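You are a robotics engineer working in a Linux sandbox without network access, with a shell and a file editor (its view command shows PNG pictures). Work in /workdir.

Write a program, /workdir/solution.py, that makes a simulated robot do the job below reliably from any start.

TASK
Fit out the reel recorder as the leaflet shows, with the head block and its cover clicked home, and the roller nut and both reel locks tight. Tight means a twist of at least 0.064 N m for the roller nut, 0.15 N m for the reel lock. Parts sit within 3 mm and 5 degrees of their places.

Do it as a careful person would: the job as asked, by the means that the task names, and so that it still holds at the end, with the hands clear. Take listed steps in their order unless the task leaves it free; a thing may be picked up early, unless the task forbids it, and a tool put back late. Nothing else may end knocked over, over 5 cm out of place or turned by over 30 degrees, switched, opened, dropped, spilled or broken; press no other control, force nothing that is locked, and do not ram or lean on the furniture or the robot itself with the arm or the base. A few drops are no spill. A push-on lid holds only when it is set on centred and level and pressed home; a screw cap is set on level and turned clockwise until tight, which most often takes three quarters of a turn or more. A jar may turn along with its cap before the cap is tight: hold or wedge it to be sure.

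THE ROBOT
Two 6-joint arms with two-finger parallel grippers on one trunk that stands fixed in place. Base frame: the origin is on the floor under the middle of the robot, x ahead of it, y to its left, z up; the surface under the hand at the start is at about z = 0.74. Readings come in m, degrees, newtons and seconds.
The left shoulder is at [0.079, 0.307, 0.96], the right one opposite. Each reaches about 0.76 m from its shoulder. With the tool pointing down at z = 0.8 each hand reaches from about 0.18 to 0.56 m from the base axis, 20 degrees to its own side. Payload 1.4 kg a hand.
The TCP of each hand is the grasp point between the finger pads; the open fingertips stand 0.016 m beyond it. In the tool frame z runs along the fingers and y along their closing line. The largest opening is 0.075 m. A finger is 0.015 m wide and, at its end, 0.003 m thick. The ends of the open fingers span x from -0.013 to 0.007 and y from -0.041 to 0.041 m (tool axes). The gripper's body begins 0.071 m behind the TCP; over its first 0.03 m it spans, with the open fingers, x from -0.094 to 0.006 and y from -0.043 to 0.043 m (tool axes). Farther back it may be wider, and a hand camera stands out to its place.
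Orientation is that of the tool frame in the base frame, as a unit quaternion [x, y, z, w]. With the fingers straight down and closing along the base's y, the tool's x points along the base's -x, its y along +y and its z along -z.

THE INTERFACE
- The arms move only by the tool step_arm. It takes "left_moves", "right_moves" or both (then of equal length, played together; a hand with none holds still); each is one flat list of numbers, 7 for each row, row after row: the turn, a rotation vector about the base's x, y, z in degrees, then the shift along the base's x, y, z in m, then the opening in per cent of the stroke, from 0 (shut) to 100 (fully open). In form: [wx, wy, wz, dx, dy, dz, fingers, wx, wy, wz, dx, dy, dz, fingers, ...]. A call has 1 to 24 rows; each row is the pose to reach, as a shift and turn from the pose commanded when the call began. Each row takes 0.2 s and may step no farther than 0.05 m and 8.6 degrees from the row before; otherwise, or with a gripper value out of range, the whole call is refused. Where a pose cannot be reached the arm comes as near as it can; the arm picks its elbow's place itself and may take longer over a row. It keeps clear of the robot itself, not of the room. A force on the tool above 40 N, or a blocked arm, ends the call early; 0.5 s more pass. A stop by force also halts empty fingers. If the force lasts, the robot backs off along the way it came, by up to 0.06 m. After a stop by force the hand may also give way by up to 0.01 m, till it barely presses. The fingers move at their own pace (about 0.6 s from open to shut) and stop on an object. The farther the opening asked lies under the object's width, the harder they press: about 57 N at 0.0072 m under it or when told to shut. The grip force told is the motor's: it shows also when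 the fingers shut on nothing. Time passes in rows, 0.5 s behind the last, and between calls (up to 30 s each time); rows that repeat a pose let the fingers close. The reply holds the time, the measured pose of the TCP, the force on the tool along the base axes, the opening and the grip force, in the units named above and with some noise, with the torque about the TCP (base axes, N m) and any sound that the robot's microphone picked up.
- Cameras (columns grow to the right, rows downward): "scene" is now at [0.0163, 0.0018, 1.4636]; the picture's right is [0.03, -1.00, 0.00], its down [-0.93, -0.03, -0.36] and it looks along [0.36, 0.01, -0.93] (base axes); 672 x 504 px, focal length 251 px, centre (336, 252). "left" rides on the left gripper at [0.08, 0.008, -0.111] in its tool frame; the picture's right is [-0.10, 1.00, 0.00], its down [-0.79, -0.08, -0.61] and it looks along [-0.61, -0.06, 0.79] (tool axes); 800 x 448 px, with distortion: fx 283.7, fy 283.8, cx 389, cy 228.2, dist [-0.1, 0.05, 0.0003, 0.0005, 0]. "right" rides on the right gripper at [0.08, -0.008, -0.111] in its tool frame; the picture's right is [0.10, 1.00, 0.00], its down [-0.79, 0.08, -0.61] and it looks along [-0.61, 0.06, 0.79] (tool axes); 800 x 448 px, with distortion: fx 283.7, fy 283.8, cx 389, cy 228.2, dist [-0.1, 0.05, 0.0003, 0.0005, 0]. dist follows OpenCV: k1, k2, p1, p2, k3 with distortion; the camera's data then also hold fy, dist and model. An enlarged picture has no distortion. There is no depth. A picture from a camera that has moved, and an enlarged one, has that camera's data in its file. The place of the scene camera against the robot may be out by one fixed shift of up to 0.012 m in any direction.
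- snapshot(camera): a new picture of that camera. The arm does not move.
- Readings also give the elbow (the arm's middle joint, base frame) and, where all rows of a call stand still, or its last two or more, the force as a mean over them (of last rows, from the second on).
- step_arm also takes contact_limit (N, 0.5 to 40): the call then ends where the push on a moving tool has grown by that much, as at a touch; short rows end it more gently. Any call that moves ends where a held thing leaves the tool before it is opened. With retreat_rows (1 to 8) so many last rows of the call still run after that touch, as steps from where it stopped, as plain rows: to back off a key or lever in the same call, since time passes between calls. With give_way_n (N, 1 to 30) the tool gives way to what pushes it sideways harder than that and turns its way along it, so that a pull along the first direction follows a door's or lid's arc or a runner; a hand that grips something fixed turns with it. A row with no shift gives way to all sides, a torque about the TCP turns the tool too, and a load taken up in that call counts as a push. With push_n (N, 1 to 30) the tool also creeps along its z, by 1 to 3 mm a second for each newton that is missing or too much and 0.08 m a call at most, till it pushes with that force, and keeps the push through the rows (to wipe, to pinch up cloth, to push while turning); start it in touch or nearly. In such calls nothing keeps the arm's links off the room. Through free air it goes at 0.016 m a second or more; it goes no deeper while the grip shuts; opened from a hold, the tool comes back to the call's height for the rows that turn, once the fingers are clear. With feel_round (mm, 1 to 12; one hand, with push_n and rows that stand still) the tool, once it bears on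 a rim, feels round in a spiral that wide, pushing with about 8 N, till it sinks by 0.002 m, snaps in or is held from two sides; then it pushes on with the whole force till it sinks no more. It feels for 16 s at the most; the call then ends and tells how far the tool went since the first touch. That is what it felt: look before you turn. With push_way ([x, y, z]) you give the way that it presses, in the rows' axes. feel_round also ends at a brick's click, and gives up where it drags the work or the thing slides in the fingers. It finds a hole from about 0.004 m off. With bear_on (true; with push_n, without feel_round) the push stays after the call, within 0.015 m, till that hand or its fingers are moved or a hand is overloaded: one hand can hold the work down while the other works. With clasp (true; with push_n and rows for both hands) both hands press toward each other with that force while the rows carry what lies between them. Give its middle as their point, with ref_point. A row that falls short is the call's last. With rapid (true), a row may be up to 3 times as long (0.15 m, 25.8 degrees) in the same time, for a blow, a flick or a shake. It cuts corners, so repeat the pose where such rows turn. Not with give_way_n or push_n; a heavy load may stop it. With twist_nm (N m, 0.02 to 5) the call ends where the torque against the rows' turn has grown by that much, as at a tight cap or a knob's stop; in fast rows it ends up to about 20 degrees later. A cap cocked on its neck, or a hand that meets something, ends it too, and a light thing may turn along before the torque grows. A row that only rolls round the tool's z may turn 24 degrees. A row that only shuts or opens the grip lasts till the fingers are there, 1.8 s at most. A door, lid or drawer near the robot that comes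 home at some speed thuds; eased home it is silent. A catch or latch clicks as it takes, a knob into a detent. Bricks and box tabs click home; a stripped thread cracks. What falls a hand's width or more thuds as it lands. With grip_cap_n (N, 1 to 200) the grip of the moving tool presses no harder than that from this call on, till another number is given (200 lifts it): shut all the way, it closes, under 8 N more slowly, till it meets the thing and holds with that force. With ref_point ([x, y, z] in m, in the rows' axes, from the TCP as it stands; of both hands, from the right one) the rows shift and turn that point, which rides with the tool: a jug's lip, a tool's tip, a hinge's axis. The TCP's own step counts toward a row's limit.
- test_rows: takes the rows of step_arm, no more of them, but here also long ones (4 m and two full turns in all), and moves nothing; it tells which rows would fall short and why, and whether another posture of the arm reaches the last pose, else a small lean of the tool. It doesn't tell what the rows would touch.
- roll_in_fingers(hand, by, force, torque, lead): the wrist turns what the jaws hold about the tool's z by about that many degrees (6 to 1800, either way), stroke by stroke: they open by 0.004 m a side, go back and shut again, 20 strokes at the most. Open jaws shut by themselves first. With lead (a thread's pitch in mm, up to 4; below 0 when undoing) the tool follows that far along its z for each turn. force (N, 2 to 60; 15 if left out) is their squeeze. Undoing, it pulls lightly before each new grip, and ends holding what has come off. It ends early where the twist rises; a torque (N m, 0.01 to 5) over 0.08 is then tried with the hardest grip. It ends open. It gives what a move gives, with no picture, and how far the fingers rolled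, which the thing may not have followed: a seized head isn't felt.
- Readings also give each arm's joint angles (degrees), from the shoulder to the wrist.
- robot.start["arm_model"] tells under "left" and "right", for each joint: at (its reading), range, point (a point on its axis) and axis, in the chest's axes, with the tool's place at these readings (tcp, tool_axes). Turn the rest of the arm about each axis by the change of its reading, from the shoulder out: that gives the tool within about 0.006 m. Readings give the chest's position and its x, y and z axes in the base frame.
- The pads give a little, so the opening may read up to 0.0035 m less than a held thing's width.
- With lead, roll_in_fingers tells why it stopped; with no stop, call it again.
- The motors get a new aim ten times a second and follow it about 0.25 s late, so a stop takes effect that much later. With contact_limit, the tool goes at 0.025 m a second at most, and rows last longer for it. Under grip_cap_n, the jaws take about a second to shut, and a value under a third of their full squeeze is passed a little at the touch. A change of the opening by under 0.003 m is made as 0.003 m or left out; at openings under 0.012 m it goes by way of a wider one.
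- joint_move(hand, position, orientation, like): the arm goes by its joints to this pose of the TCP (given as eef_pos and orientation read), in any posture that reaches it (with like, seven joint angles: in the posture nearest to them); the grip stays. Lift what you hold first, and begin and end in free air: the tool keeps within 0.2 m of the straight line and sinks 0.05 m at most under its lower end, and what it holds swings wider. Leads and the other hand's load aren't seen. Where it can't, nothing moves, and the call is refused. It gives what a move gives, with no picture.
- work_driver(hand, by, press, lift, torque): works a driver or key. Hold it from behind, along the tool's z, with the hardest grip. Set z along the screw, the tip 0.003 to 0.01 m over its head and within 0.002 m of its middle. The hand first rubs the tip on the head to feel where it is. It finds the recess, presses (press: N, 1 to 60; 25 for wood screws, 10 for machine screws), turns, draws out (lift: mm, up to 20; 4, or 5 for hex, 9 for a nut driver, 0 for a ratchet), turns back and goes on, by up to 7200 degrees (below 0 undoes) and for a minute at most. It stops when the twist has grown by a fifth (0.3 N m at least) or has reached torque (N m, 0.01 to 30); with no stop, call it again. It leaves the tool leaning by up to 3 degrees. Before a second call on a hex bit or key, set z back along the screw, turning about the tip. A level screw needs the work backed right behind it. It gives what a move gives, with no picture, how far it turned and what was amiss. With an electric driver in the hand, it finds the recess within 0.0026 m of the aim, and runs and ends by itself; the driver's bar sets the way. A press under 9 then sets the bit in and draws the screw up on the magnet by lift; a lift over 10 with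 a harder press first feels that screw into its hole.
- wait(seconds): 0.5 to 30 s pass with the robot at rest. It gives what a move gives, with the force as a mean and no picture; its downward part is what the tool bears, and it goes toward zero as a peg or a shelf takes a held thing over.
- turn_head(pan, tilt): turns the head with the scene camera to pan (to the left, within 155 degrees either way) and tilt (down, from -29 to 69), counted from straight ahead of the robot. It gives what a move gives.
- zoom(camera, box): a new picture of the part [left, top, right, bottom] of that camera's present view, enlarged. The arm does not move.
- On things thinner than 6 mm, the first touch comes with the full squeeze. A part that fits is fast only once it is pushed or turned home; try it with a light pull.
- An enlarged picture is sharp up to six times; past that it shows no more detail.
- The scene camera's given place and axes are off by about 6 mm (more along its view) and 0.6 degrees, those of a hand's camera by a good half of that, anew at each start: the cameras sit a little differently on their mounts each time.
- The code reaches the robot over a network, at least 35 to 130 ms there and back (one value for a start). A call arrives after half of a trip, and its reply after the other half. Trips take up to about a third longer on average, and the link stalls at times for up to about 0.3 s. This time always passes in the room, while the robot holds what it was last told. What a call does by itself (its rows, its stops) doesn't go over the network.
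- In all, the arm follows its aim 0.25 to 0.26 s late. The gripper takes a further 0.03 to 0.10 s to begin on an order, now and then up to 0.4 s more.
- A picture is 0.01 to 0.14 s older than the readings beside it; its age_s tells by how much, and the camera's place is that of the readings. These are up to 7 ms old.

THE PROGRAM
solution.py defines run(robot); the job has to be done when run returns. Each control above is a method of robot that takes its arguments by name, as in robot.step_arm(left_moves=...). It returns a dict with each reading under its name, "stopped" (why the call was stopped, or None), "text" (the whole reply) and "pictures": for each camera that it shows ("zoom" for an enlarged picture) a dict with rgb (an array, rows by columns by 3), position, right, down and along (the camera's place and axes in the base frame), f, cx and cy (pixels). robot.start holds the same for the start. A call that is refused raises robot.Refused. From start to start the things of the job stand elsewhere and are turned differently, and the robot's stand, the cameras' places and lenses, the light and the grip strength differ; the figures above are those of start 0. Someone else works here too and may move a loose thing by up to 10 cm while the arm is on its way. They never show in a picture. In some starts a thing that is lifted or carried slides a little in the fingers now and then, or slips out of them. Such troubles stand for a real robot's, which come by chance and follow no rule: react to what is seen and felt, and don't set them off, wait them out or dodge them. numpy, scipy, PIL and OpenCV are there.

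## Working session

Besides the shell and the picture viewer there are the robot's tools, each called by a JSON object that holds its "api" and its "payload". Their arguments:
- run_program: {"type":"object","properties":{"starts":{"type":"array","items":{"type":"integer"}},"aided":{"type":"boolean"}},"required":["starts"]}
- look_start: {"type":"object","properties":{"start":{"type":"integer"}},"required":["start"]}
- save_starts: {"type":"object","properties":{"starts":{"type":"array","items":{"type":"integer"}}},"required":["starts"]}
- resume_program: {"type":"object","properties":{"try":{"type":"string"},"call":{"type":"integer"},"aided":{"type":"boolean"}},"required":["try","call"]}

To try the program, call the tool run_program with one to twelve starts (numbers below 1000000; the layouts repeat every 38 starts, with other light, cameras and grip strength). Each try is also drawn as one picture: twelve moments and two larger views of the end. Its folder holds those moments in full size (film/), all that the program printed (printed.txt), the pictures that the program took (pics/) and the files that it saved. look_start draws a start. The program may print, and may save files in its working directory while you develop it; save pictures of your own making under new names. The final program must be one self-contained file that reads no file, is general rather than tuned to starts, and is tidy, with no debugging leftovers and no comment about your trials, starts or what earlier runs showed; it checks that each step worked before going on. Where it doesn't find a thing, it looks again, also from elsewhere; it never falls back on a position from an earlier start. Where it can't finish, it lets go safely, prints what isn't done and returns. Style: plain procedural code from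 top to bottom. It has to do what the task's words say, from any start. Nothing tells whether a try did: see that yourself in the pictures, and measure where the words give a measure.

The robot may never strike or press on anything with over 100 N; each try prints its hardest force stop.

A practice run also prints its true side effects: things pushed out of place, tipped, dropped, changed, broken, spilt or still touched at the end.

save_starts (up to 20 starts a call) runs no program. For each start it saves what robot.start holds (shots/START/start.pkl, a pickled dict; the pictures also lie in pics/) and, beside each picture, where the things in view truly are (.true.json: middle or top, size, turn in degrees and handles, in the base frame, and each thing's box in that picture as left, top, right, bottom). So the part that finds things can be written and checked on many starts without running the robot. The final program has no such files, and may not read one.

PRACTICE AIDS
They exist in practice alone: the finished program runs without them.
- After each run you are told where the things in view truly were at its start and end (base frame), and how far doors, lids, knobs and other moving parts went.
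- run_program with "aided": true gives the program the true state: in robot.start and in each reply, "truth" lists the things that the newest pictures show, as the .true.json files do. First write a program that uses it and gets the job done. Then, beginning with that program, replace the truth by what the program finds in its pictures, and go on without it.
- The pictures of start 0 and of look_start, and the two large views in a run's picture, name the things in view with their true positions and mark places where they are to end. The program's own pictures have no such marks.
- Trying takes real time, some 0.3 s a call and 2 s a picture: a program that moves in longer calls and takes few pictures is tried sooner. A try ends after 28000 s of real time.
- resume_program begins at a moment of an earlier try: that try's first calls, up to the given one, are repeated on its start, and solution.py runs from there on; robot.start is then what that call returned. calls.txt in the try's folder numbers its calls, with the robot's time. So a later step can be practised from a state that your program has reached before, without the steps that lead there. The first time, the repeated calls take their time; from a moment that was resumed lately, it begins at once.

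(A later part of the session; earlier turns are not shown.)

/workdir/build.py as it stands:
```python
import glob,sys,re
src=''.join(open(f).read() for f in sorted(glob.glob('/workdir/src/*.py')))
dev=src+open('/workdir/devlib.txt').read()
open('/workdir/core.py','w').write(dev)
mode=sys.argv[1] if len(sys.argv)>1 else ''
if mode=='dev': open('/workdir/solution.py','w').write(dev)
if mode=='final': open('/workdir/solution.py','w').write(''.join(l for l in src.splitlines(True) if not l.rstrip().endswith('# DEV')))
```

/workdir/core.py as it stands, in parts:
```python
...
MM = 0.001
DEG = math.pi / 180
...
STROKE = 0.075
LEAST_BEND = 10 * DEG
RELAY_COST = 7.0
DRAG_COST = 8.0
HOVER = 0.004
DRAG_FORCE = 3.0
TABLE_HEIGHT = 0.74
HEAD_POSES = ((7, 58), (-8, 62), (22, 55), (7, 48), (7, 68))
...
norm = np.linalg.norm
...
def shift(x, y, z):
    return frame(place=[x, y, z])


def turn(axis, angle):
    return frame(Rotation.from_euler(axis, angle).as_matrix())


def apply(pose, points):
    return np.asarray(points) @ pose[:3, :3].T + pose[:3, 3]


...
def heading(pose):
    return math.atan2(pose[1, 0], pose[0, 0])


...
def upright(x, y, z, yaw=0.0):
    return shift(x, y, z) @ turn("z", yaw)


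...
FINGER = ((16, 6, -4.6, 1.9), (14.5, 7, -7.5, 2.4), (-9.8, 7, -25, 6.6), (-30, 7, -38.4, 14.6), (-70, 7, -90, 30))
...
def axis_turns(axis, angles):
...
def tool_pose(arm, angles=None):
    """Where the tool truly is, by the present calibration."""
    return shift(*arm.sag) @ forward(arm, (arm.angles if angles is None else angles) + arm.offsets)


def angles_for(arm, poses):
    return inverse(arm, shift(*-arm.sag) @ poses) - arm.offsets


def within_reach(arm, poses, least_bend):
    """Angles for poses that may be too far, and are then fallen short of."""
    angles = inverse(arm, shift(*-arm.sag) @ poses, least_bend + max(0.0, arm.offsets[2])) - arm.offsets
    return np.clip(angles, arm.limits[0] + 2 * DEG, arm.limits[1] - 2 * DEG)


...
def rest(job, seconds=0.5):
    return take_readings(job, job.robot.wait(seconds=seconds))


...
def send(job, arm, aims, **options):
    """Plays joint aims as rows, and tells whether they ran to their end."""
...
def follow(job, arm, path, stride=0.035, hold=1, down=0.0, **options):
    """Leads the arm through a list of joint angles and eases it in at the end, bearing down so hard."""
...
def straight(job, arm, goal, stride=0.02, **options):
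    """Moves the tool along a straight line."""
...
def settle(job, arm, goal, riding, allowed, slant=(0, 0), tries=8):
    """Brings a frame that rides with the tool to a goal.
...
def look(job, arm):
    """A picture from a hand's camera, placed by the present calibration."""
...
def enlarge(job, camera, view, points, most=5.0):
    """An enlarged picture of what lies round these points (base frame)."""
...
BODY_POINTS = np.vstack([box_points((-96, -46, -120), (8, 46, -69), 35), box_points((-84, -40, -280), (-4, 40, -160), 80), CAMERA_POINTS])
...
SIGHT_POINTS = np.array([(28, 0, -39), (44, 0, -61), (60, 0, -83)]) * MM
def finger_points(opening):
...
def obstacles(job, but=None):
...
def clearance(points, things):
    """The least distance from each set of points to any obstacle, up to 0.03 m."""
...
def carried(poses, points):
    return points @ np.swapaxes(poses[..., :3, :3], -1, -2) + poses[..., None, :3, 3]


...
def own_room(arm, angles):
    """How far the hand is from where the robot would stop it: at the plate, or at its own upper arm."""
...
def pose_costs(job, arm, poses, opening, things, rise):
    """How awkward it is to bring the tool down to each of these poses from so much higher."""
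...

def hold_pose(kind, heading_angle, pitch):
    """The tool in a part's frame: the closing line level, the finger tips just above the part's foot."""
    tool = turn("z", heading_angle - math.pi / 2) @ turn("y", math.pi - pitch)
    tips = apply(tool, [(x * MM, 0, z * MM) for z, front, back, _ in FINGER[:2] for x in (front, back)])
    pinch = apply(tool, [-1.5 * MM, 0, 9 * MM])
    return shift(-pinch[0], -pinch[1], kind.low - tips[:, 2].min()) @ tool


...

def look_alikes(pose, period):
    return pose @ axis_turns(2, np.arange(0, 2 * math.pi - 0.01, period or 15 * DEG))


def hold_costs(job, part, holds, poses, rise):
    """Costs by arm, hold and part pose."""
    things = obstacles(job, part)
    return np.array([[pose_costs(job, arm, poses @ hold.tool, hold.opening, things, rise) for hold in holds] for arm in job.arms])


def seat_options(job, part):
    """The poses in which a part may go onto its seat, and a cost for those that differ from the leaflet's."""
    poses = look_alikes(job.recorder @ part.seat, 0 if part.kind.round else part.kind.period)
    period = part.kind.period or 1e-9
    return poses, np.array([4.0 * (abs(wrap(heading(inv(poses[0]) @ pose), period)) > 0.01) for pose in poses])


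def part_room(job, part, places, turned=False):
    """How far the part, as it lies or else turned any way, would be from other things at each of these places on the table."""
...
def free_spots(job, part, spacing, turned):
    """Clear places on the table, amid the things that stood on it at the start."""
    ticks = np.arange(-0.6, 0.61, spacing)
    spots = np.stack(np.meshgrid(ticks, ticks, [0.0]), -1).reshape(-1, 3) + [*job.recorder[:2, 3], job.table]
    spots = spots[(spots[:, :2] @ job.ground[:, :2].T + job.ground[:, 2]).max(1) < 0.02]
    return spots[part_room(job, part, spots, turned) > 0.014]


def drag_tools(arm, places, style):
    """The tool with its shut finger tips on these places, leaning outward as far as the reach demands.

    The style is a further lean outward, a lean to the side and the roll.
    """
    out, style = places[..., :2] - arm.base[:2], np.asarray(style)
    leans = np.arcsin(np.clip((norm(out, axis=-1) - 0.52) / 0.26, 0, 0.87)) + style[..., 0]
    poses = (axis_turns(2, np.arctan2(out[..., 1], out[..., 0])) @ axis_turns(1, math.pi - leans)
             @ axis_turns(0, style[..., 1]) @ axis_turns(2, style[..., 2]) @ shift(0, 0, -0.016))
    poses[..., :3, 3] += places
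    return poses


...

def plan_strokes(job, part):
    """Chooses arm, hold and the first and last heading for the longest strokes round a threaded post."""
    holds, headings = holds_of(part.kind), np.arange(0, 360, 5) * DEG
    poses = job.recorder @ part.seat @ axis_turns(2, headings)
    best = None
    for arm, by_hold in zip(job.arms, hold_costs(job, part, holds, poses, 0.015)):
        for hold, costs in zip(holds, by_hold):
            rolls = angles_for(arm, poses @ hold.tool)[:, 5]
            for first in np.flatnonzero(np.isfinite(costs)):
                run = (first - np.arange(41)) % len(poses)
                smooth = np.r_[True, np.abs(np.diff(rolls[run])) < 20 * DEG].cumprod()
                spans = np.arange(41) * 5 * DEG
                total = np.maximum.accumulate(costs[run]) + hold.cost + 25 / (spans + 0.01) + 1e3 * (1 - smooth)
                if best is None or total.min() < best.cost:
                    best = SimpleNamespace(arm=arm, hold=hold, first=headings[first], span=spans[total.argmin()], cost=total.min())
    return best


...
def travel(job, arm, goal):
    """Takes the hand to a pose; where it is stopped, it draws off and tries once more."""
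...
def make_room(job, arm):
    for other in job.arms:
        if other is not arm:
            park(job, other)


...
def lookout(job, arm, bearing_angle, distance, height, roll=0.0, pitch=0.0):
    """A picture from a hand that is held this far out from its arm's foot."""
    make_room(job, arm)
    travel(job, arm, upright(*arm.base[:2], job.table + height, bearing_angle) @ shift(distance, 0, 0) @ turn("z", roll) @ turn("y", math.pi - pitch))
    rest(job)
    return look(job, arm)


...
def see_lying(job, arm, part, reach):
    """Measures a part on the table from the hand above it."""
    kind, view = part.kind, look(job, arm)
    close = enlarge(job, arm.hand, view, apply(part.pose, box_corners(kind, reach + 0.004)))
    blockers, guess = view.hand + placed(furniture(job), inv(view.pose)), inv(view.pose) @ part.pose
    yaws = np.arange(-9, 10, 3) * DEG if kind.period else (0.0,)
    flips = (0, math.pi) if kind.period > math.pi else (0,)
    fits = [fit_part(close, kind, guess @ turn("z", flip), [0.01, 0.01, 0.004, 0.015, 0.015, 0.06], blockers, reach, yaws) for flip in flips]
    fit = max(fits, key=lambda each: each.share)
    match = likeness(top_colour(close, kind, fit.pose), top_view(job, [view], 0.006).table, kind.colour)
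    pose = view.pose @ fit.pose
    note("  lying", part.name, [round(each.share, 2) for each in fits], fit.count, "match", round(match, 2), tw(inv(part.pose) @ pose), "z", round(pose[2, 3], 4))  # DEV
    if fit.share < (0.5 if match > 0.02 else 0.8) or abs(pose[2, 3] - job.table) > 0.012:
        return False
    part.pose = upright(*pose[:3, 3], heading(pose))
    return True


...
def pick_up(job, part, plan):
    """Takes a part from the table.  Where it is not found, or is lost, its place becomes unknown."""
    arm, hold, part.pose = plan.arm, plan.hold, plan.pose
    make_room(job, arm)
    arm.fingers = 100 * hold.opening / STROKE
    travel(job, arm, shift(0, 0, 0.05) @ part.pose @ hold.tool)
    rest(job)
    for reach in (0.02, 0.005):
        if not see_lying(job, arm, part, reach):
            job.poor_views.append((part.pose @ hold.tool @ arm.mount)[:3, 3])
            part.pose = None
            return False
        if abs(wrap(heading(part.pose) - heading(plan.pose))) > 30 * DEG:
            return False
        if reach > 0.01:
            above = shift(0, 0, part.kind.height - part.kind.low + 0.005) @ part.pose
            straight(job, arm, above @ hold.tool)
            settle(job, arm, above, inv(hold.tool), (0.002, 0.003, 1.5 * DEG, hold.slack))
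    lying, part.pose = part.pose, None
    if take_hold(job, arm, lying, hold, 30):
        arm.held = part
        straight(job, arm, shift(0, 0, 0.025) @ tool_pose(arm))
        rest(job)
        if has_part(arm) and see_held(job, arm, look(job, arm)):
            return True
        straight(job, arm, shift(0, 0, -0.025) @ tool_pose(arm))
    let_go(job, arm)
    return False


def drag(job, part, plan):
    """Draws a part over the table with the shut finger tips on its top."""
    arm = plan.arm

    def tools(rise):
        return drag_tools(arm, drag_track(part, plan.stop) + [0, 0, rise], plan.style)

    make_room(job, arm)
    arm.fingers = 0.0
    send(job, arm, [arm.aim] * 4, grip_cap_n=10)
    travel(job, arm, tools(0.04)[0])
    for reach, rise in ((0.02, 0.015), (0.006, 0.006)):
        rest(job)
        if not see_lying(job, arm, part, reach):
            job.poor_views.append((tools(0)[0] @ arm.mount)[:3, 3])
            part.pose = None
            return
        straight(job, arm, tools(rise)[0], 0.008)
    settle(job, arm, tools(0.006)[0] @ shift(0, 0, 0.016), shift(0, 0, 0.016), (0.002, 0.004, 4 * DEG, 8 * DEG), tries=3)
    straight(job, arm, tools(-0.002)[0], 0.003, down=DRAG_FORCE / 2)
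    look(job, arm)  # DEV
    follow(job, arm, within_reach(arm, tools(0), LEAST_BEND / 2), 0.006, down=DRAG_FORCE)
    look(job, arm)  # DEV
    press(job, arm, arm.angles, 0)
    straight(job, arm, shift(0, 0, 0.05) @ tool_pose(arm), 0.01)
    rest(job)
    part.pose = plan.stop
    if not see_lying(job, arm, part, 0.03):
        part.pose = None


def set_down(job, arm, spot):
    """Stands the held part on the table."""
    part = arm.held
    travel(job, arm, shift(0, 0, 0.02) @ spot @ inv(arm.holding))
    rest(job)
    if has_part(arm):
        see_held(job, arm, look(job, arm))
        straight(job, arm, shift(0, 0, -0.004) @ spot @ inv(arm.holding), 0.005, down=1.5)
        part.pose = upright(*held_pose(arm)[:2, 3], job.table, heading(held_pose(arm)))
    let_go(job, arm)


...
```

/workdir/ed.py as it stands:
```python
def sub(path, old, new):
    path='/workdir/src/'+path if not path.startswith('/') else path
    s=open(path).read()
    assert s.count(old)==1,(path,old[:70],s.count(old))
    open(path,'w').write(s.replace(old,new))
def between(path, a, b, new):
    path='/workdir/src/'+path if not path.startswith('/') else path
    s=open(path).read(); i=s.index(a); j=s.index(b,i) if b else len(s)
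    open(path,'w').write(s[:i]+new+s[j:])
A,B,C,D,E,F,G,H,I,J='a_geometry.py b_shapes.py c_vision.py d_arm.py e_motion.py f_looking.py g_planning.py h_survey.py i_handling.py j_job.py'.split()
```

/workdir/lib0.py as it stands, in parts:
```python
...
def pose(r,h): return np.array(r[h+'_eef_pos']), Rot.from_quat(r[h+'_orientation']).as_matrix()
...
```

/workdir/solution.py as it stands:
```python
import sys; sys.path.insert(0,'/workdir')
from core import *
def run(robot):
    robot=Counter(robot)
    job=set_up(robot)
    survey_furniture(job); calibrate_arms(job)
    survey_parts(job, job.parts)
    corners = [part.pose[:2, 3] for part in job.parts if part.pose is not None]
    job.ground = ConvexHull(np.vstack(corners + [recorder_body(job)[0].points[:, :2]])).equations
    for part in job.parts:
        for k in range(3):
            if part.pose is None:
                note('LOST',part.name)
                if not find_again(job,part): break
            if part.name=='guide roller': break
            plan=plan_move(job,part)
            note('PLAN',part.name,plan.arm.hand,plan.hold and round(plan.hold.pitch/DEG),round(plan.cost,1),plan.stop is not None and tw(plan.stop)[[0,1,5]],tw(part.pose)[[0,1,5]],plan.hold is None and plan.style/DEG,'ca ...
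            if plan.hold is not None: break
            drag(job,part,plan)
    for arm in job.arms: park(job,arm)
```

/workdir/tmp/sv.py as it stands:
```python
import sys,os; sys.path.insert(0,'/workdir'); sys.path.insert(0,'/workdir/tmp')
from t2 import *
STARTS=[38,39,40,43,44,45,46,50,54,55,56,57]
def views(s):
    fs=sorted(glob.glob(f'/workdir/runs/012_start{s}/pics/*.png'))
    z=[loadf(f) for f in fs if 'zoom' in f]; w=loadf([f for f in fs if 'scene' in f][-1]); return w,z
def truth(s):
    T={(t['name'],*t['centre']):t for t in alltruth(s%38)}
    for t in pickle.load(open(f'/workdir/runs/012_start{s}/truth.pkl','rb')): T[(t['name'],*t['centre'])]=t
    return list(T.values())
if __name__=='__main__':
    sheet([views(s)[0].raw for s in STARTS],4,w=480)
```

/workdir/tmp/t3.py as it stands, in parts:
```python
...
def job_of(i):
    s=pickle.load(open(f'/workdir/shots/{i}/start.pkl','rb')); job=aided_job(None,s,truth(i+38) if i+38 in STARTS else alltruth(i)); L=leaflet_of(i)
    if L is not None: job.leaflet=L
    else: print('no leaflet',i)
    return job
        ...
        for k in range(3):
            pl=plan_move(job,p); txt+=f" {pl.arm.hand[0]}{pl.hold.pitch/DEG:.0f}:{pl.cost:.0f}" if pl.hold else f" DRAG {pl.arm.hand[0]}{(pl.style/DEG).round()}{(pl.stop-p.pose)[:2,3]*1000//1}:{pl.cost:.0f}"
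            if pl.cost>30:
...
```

View /workdir/tmp/m.png

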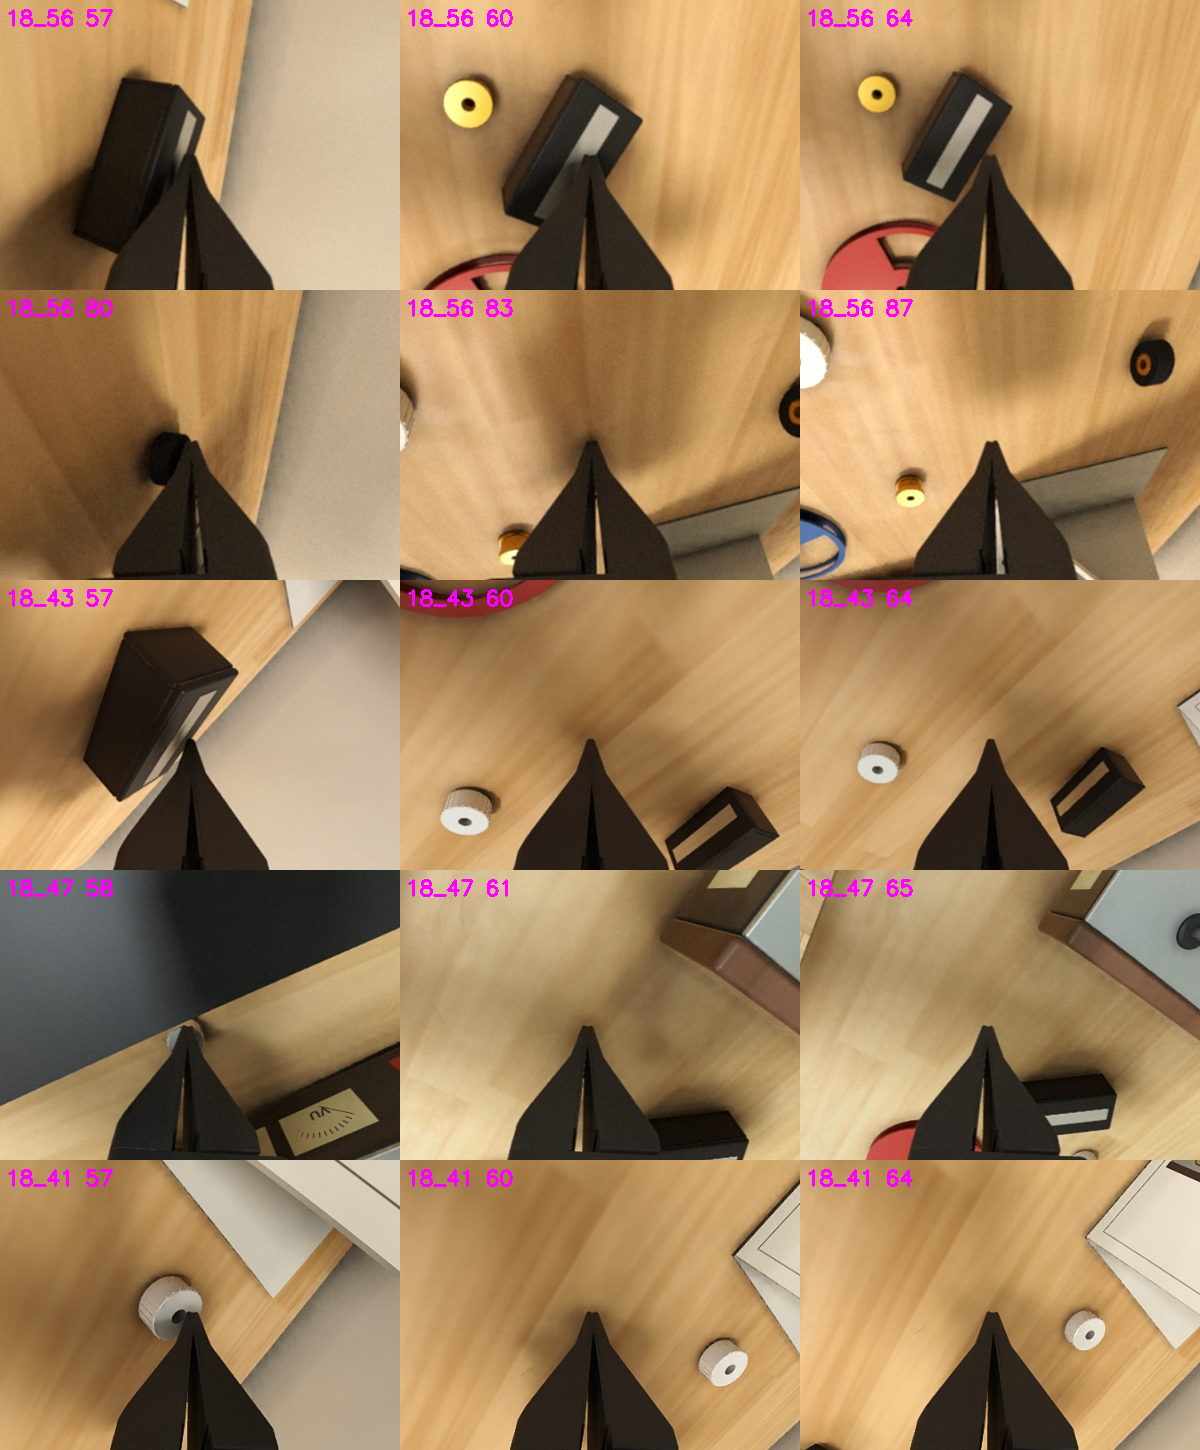

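```bash
cd /workdir
python3 - <<'EOF'
from ed import *
between(G,'def hold_pose(','def look_alikes(','''def hold_pose(kind, heading_angle, pitch, skew, opening):
    """The tool in a part's frame: the closing line level but for a skew, the finger tips just above the part's foot."""
    tool = turn("z", heading_angle - math.pi / 2) @ turn("x", skew) @ turn("y", math.pi - pitch)
    tips = apply(tool, [(x * MM, y, z * MM) for z, front, back, _ in FINGER[:2] for x in (front, back) for y in (-opening / 2, opening / 2)])
    pinch = apply(tool, [-1.5 * MM, 0, 9 * MM])
    return shift(-pinch[0], -pinch[1], kind.low - tips[:, 2].min()) @ tool


def holds_of(kind, skews=(0,)):
    holds = []
    turns = (0, math.pi) if kind.period > math.pi else (0,)
    sways = (0, -15 * DEG, 15 * DEG) if kind.half[0] > 0.05 else (0,)
    for (angle, width), extra, sway, pitch, skew in itertools.product(kind.grips, turns, sways, np.arange(-24, 49, 6) * DEG, skews):
        opening = min(STROKE, width + 0.018)
        holds.append(SimpleNamespace(tool=hold_pose(kind, angle + extra + sway, pitch, skew, opening), width=width, opening=opening,
                                     pitch=pitch, skew=skew,  # DEV
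                                     slack=(1.5 if kind.period else 8) * DEG,
                                     cost=5 * abs(pitch) + 4 * pitch ** 2 + abs(sway) + 10 * width + 35 * abs(skew)))
    return holds


''')
between(G,'def drag_tools(','def plan_strokes(','''def drag_tools(arm, part, stop, styles):
    """The tool's poses, by step and style, for drawing a part to a stop with the shut fingers hooked behind it.

    The fingers turn a flat side to the part and lean outward as far as the reach demands.  A style is
    a further lean outward, a lean to the side, a further roll, and how far behind the part the tips go.
    """
    run = np.r_[stop[:2, 3] - part.pose[:2, 3], 0]
    way, kind = run / norm(run), part.kind
    rear = kind.half[0] if kind.round else 0.002 + (kind.half / (np.abs(way @ part.pose[:3, :2]) + 1e-9)).min()
    places = part.pose[:3, 3] + np.linspace(0, 1, int(norm(run) / 0.02) + 2)[:, None, None] * run - (rear + styles[:, 3:]) * way
    out = (places - arm.base)[..., :2]
    leans = np.arcsin(np.clip((norm(out, axis=-1) - 0.52) / 0.26, 0, 0.88)) + styles[:, 0]
    poses = axis_turns(2, np.arctan2(out[..., 1], out[..., 0])) @ axis_turns(1, math.pi - leans) @ axis_turns(0, styles[:, 1])
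    local = way @ poses[0, :, :3, :3]
    poses = poses @ axis_turns(2, np.arctan2(-local[:, 0], local[:, 1]) + styles[:, 2]) @ shift(0.002, 0, -0.016)
    slopes = np.tan(np.clip(np.arcsin(-poses[..., :3, 2] @ way) + 10 * DEG, 0.01, 1.4))
    places[..., 2] += np.maximum(0.003, kind.height - (styles[:, 3] - 0.002) / slopes)
    poses[..., :3, 3] += places
    return poses


def plan_drag(job, part, holds, seating, best):
    """The best way to drag a part to where it can be taken, if there is one that beats the best plan so far."""
    things, start = obstacles(job, part), part.pose[:3, 3]
    spots = free_spots(job, part, 0.025, False)
    spots = spots[np.abs(norm(spots - start, axis=1) - 0.16) < 0.12]
    spots = spots[part_room(job, part, np.linspace(start, spots, 16)[3:]).min(0, initial=1) > 0.008]
    stops = np.array([upright(*spot, heading(part.pose)) for spot in spots]).reshape(-1, 4, 4)
    later = np.array([(hold_costs(job, part, holds, look_alikes(stop, part.kind.period), 0.03).min(2) + seating).min() for stop in stops])
    far = np.min([norm((spots - arm.base)[:, :2], axis=1) for arm in job.arms], 0)
    costs = DRAG_COST + 20 * norm(spots - start, axis=1) + np.minimum(later, 2 * DRAG_COST + 100 * np.abs(far - 0.38))
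    styles = np.array(list(itertools.product((0, 4, 8, 14), (-14, -7, 0, 7, 14), (-12, 0, 12, 168, 180, 192), (11, 7)))) * [DEG, DEG, DEG, MM]
    own = 2 * norm(styles[:, :2], axis=1) + 6 * np.abs(np.sin(styles[:, 2])) + 2 * (styles[:, 3] < 0.01)
    for arm, index in itertools.product(job.arms, np.argsort(costs)[:25]):
        if costs[index] < best.cost:
            totals = costs[index] + own + pose_costs(job, arm, drag_tools(arm, part, stops[index], styles), 0.0, things, 0.02).max(0) / 2
            if totals.min() < best.cost:
                best = SimpleNamespace(arm=arm, hold=None, style=styles[totals.argmin()], stop=stops[index], cost=totals.min())
    return best


def plan_move(job, part, skews=(0,)):
    """Chooses arm and hold; and a stop on the table where no hold reaches both part and seat well."""
    holds = holds_of(part.kind, skews)
    own = np.array([hold.cost for hold in holds])
    lying = look_alikes(part.pose, part.kind.period)
    seats, unlike = seat_options(job, part)
    taking = hold_costs(job, part, holds, lying, 0.03)
    seating = (hold_costs(job, part, holds, seats, 0.035) + unlike).min(2) + own
    total = taking.min(2) + seating
    side, number = np.unravel_index(total.argmin(), total.shape)
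    cost, stop = total[side, number], None
    hard = cost > RELAY_COST + seating.min() and len(skews) == 1
    spots = free_spots(job, part, 0.04, True) if hard and np.isfinite(taking.min()) else []
    for spot in sorted(spots, key=lambda spot: norm(spot[:2] - [0.33, 0]))[:50]:
        turned = look_alikes(shift(*spot), 30 * DEG)
        there = hold_costs(job, part, holds, turned, 0.03)
        alike = round(part.kind.period / (30 * DEG)) or 1
        there = there.reshape(*there.shape[:2], -1, alike).min(2)
        bringing = there + (taking.min(2) + own / 2)[..., None]
        relays = bringing + (there + seating[..., None]).min((0, 1)) + RELAY_COST + norm(spot[:2] - part.pose[:2, 3])
        if relays.min() < cost:
            side, number, index = np.unravel_index(relays.argmin(), relays.shape)
            cost, stop = relays.min(), turned[index]
    plan = SimpleNamespace(arm=job.arms[side], hold=holds[number], pose=lying[taking[side, number].argmin()], stop=stop, cost=cost)
    if hard and not part.kind.period:
        plan = min(plan, plan_move(job, part, np.array([-10, -5, 5, 10]) * DEG), key=lambda each: each.cost)
    return plan_drag(job, part, holds, seating, plan) if hard and plan.cost > DRAG_COST + seating.min() else plan


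''')
between(I,'def drag(','def set_down(','''def drag(job, part, plan):
    """Draws a part over the table with the shut fingers hooked behind it."""
    arm, tips = plan.arm, shift(0, 0, 0.016)

    def tools():
        return drag_tools(arm, part, plan.stop, plan.style[None])[:, 0]

    def over(height):
        first = tools()[0]
        return shift(0, 0, (part.pose - first @ tips)[2, 3] + part.kind.height + height) @ first

    make_room(job, arm)
    arm.fingers = 0.0
    send(job, arm, [arm.aim] * 4, grip_cap_n=10)
    travel(job, arm, over(0.04))
    for reach, height in ((0.02, 0.015), (0.006, 0.006)):
        if not see_lying(job, arm, part, reach):
            job.poor_views.append((tools()[0] @ arm.mount)[:3, 3])
            part.pose = None
            return
        straight(job, arm, over(height), 0.008)
    settle(job, arm, over(0.006) @ tips, tips, (0.0015, 0.004, 4 * DEG, 5 * DEG), tries=4)
    straight(job, arm, tools()[0], 0.003, down=0.5)
    look(job, arm)  # DEV
    follow(job, arm, within_reach(arm, tools(), LEAST_BEND / 2), 0.005, down=1.0)
    look(job, arm)  # DEV
    back = (part.pose - plan.stop)[:2, 3]
    straight(job, arm, shift(*back / norm(back) * 0.004, 0.05) @ tool_pose(arm), 0.01)
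    part.pose = plan.stop
    if not see_lying(job, arm, part, 0.03):
        part.pose = None


''')
sub(A,'DRAG_FORCE = 3.0\n','')
sub(I,'''    kind, view = part.kind, look(job, arm)
    close = enlarge(job, arm.hand, view, apply(part.pose''','''    rest(job)
    kind, view = part.kind, look(job, arm)
    close = enlarge(job, arm.hand, view, apply(part.pose''')
sub(I,'''    travel(job, arm, shift(0, 0, 0.05) @ part.pose @ hold.tool)
    rest(job)
''','''    travel(job, arm, shift(0, 0, 0.05) @ part.pose @ hold.tool)
''')
sub('/workdir/tmp/t3.py','{(pl.style/DEG).round()}','{(pl.style/[DEG,DEG,DEG,MM]).round()}')
sub('/workdir/tmp/t3.py','{pl.hold.pitch/DEG:.0f}:','{pl.hold.pitch/DEG:.0f}{"s%.0f"%(pl.hold.skew/DEG) if pl.hold.skew else ""}:')
EOF
sed -i 's/txt+=f" {pl.arm.hand\[0\]}{pl.hold.pitch\/DEG:.0f}{"s%.0f"%(pl.hold.skew\/DEG) if pl.hold.skew else ""}/txt+=f" {pl.arm.hand[0]}{pl.hold.pitch\/DEG:.0f}s{pl.hold.skew\/DEG:.0f}/' tmp/t3.py
python3 build.py; cd tmp && time python3 t3.py 0 3 5 9 12 17 18
```

```text
0 [637.   2.] gui l0s0:2|gui r18s0:4|blo l0s0:2|cov r0s0:2|pin l18s0:4|nut r12s0:3|red r12s0:3|blu DRAG l[ 4.  0.  0. 11.][-63. -11.]:14> l0s0:4|loc l0s0:2|loc r30s0:6 18.7
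3 [600. -43.] gui l24s0:5|gui r0s0:1|blo l0s0:1|cov r6s0:3|pin l0s0:1|nut r18s0:4|red r0s0:3|blu l0s0:3|loc r12s0:5|loc r48s0:15 13.2
5 [714.  76.] gui l18s0:3|gui r30s0:5|blo l30s0:12> l0s0:1|cov DRAG r[  4.   0. 180.  11.][-159.  -29.]:18> r24s0:6|pin l12s0:3|nut r6s0:2|red r0s0:11> l12s0:3|blu l18s0:4|loc l24s0:6|loc r24s0:5 31.6
9 [618. 111.] gui l0s0:1|gui r24s0:4|blo l18s0:11> l0s0:1|cov r6s0:2|pin l0s0:2|nut l-12s10:24|red r30s0:6|blu l12s0:3|loc l24s0:5|loc r12s0:3 25.2
12 [646. 191.] gui r24s0:5|gui l6s0:2|blo l0s0:1|cov r6s0:2|pin l0s0:2|nut r42s0:11|red r30s0:7|blu l12s0:3|loc l18s0:6|loc l18s0:5 7.6
17 [620. 157.] gui l0s0:3|gui l-6s0:4|blo l0s0:1|cov DRAG r[  8.   0. 180.  11.][-70. -32.]:16> r24s0:6|pin l6s0:2|nut r30s0:5|red l0s0:2|blu l0s0:2|loc r36s0:7|loc l42s0:8 5.0
18 [646.   8.] gui l12s0:3|gui r0s0:2|blo l12s0:3|cov DRAG r[  8. -14. -12.  11.][-247.  -44.]:22> r6s0:3|pin DRAG l[  0.   7. 180.  11.][-125.   12.]:19> l30s0:5|nut r12s0:2|red r30s0:6|blu r36s0:7|loc l30s0:6|loc r18s0:4 12.8
real	1m54.767s
user	1m52.609s
sys	0m1.660s
```

```bash
cd /workdir/tmp && cat > t4.py <<'EOF'
from t3 import *
def upto(i,name,k=0):
    job=job_of(i)
    for p in job.parts:
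        if p.name==name:
            if k==0: return job,p
            k-=1
        p.pose=job.recorder@p.seat; p.seated=True
def explain(i,name,k=0,skews=(0,-5,5,-10,10),n=8):
    job,p=upto(i,name,k); things=obstacles(job,p)
    holds=holds_of(p.kind,np.array(skews)*DEG); L=look_alikes(p.pose,p.kind.period) if p.kind.period else p.pose@axis_turns(2,np.arange(0,360,5)*DEG)
    C=hold_costs(job,p,holds,L,0.03)
    for f in np.argsort(C.ravel())[:n]:
        s,h,y=np.unravel_index(f,C.shape); arm=job.arms[s]; H=holds[h]; T=(L[y]@H.tool)[None]; q=angles_for(arm,T)
        B=carried(T,BODY_POINTS); S=carried(T,SIGHT_POINTS)+[0,0,0.025]; Fi=carried(T,finger_points(H.opening))
        print(arm.hand,'pitch %.0f skew %.0f yaw %.0f cost %.1f'%(H.pitch/DEG,H.skew/DEG,heading(L[y])/DEG,C[s,h,y]),(q[0]/DEG).round(),'own %.0f'%(own_room(arm,q)[0]*1000),'tab %.0f'%((B[...,2].min()-0.74)*1000),
          [(k,*(int(clearance(X,[t]).min()*1000) for X in (B,S,Fi))) for k,t in enumerate(things) if min(clearance(X,[t]).min() for X in (B,S,Fi))<0.015])
if __name__=='__main__':
    explain(9,'roller nut',n=14); print(); explain(3,'reel lock',1); print(); explain(12,'roller nut')
EOF
python3 t4.py
```

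```text
left pitch -12 skew 10 yaw 46 cost 11.6 [-65.  63.  49.  83.  -5. -23.] own 14 tab 62 [(0, 7, 25, 24), (1, 7, 30, 0)]
right pitch -12 skew 10 yaw 46 cost 12.2 [ 41.  22. 127.  22. -13.  85.] own 14 tab 62 [(0, 7, 25, 24), (1, 7, 30, 0)]
left pitch -12 skew 5 yaw 36 cost 12.7 [-66.  61.  52.  79.  -2. -12.] own 9 tab 65 [(0, 9, 30, 21), (1, 9, 30, 3)]
left pitch -12 skew 10 yaw 41 cost 14.1 [-66.  63.  49.  82.  -6. -19.] own 10 tab 62 [(0, 7, 26, 20), (1, 8, 30, 3)]
right pitch -12 skew 10 yaw 41 cost 15.2 [ 42.  21. 129.  20. -12.  91.] own 10 tab 62 [(0, 7, 26, 20), (1, 8, 30, 3)]
left pitch -18 skew 10 yaw 36 cost 15.6 [-67.  71.  36.  93.  -5. -15.] own 9 tab 51 [(0, 14, 30, 21), (1, 7, 30, 4)]
right pitch -6 skew 0 yaw 96 cost 39.4 [ 49.  34. 103.  48.  -4.  43.] own 15 tab 78 [(0, 2, 14, 30), (1, 8, 30, 4), (10, 13, 30, 19), (18, 4, 30, 10)]
right pitch -6 skew 0 yaw 101 cost 39.5 [ 50.  35. 102.  48.  -4.  39.] own 14 tab 78 [(0, 2, 14, 30), (1, 8, 30, 1), (10, 11, 30, 20), (15, 12, 30, 21), (18, 2, 30, 11)]
right pitch -6 skew 0 yaw 106 cost 39.5 [ 51.  35. 101.  49.  -3.  34.] own 14 tab 78 [(0, 2, 15, 30), (1, 8, 30, -1), (9, 14, 30, 22), (10, 14, 30, 24), (15, 8, 30, 16), (18, 6, 30, 15)]
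left pitch -6 skew 0 yaw 96 cost 39.6 [-58.  46.  80.  57.   5. -64.] own 15 tab 78 [(0, 2, 14, 30), (1, 8, 30, 4), (10, 13, 30, 19), (18, 4, 30, 10)]
left pitch -6 skew 0 yaw 101 cost 39.8 [-57.  45.  82.  55.   6. -68.] own 14 tab 78 [(0, 2, 14, 30), (1, 8, 30, 1), (10, 11, 30, 20), (15, 12, 30, 21), (18, 2, 30, 11)]
left pitch -6 skew 0 yaw 106 cost 39.9 [-57.  44.  84.  54.   6. -73.] own 14 tab 78 [(0, 2, 15, 30), (1, 8, 30, -1), (9, 14, 30, 22), (10, 14, 30, 24), (15, 8, 30, 16), (18, 6, 30, 15)]
left pitch -12 skew 10 yaw 51 cost 40.4 [-65.  63.  49.  83.  -4. -27.] own 17 tab 62 [(0, 7, 24, 28), (1, 7, 30, -2)]
right pitch -18 skew 10 yaw 41 cost 40.5 [ 38.  24. 128.  19. -18.  87.] own 11 tab 51 [(0, 14, 30, 25), (1, 6, 30, -1)]

right pitch 48 skew 10 yaw 95 cost 4.0 [ -5.  57.  68.   7. -14.   1.] own 313 tab 10 [(2, 11, 30, 5), (3, 30, 30, 12)]
right pitch 48 skew 10 yaw 100 cost 4.1 [ -5.  58.  66.   9. -18.  -3.] own 307 tab 10 [(2, 12, 30, 5), (3, 30, 30, 13)]
right pitch 48 skew 10 yaw 105 cost 4.2 [ -6.  59.  64.  12. -22.  -8.] own 300 tab 10 [(2, 12, 30, 6), (3, 30, 30, 14)]
right pitch 48 skew 10 yaw 110 cost 4.3 [ -7.  61.  61.  16. -26. -12.] own 293 tab 10 [(2, 12, 30, 8)]
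right pitch 48 skew 10 yaw 115 cost 4.5 [ -8.  62.  57.  21. -30. -17.] own 285 tab 10 [(2, 13, 30, 9)]
right pitch 48 skew -5 yaw 135 cost 4.5 [ -7.  63.  55.  26. -34. -43.] own 278 tab 11 [(2, 10, 30, 5)]
right pitch 48 skew -5 yaw 140 cost 4.7 [ -8.  65.  50.  32. -37. -49.] own 267 tab 11 [(2, 13, 30, 9)]
right pitch 48 skew 10 yaw 120 cost 4.7 [ -8.  64.  52.  26. -34. -22.] own 277 tab 10 [(2, 14, 30, 10)]

right pitch 42 skew -5 yaw 179 cost 2.4 [ 26.  73.  30.  51. -34. -56.] own 247 tab 24 []
right pitch 36 skew -10 yaw -176 cost 2.4 [ 28.  73.  29.  54. -29. -63.] own 246 tab 38 []
right pitch 42 skew -10 yaw -176 cost 2.5 [ 26.  70.  35.  47. -35. -63.] own 250 tab 23 []
right pitch 42 skew -10 yaw -171 cost 2.7 [ 26.  75.  27.  55. -37. -69.] own 235 tab 23 []
right pitch 42 skew -10 yaw 179 cost 2.8 [ 27.  68.  42.  40. -32. -57.] own 263 tab 23 [(1, 15, 30, 13)]
right pitch 42 skew 0 yaw 174 cost 3.0 [ 26.  77.  23.  55. -35. -50.] own 239 tab 25 []
right pitch 36 skew -10 yaw 179 cost 3.2 [ 29.  70.  35.  48. -26. -57.] own 257 tab 38 [(1, 13, 30, 11)]
right pitch 42 skew -5 yaw 174 cost 3.2 [ 27.  70.  37.  44. -32. -51.] own 259 tab 24 [(1, 14, 30, 11)]
```

```bash
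cd /workdir && ls && wc -l src/* && cat build.py
```

```text
__pycache__
build.py
core.py
dev.py
devlib.txt
ed.py
exp1.py
exp2.py
exp3.py
kin0.py
lg.sh
lib0.py
mc.py
mont.py
mp.py
pfit.py
pics
runs
shots
solution.py
src
start0
tmp
vis0.py
   83 src/a_geometry.py
  145 src/b_shapes.py
  179 src/c_vision.py
  103 src/d_arm.py
  142 src/e_motion.py
  107 src/f_looking.py
  302 src/g_planning.py
  193 src/h_survey.py
  338 src/i_handling.py
  101 src/j_job.py
 1693 total
import glob,sys,re
src=''.join(open(f).read() for f in sorted(glob.glob('/workdir/src/*.py')))
dev=src+open('/workdir/devlib.txt').read()
open('/workdir/core.py','w').write(dev)
mode=sys.argv[1] if len(sys.argv)>1 else ''
if mode=='dev': open('/workdir/solution.py','w').write(dev)
if mode=='final': open('/workdir/solution.py','w').write(''.join(l for l in src.splitlines(True) if not l.rstrip().endswith('# DEV')))
```

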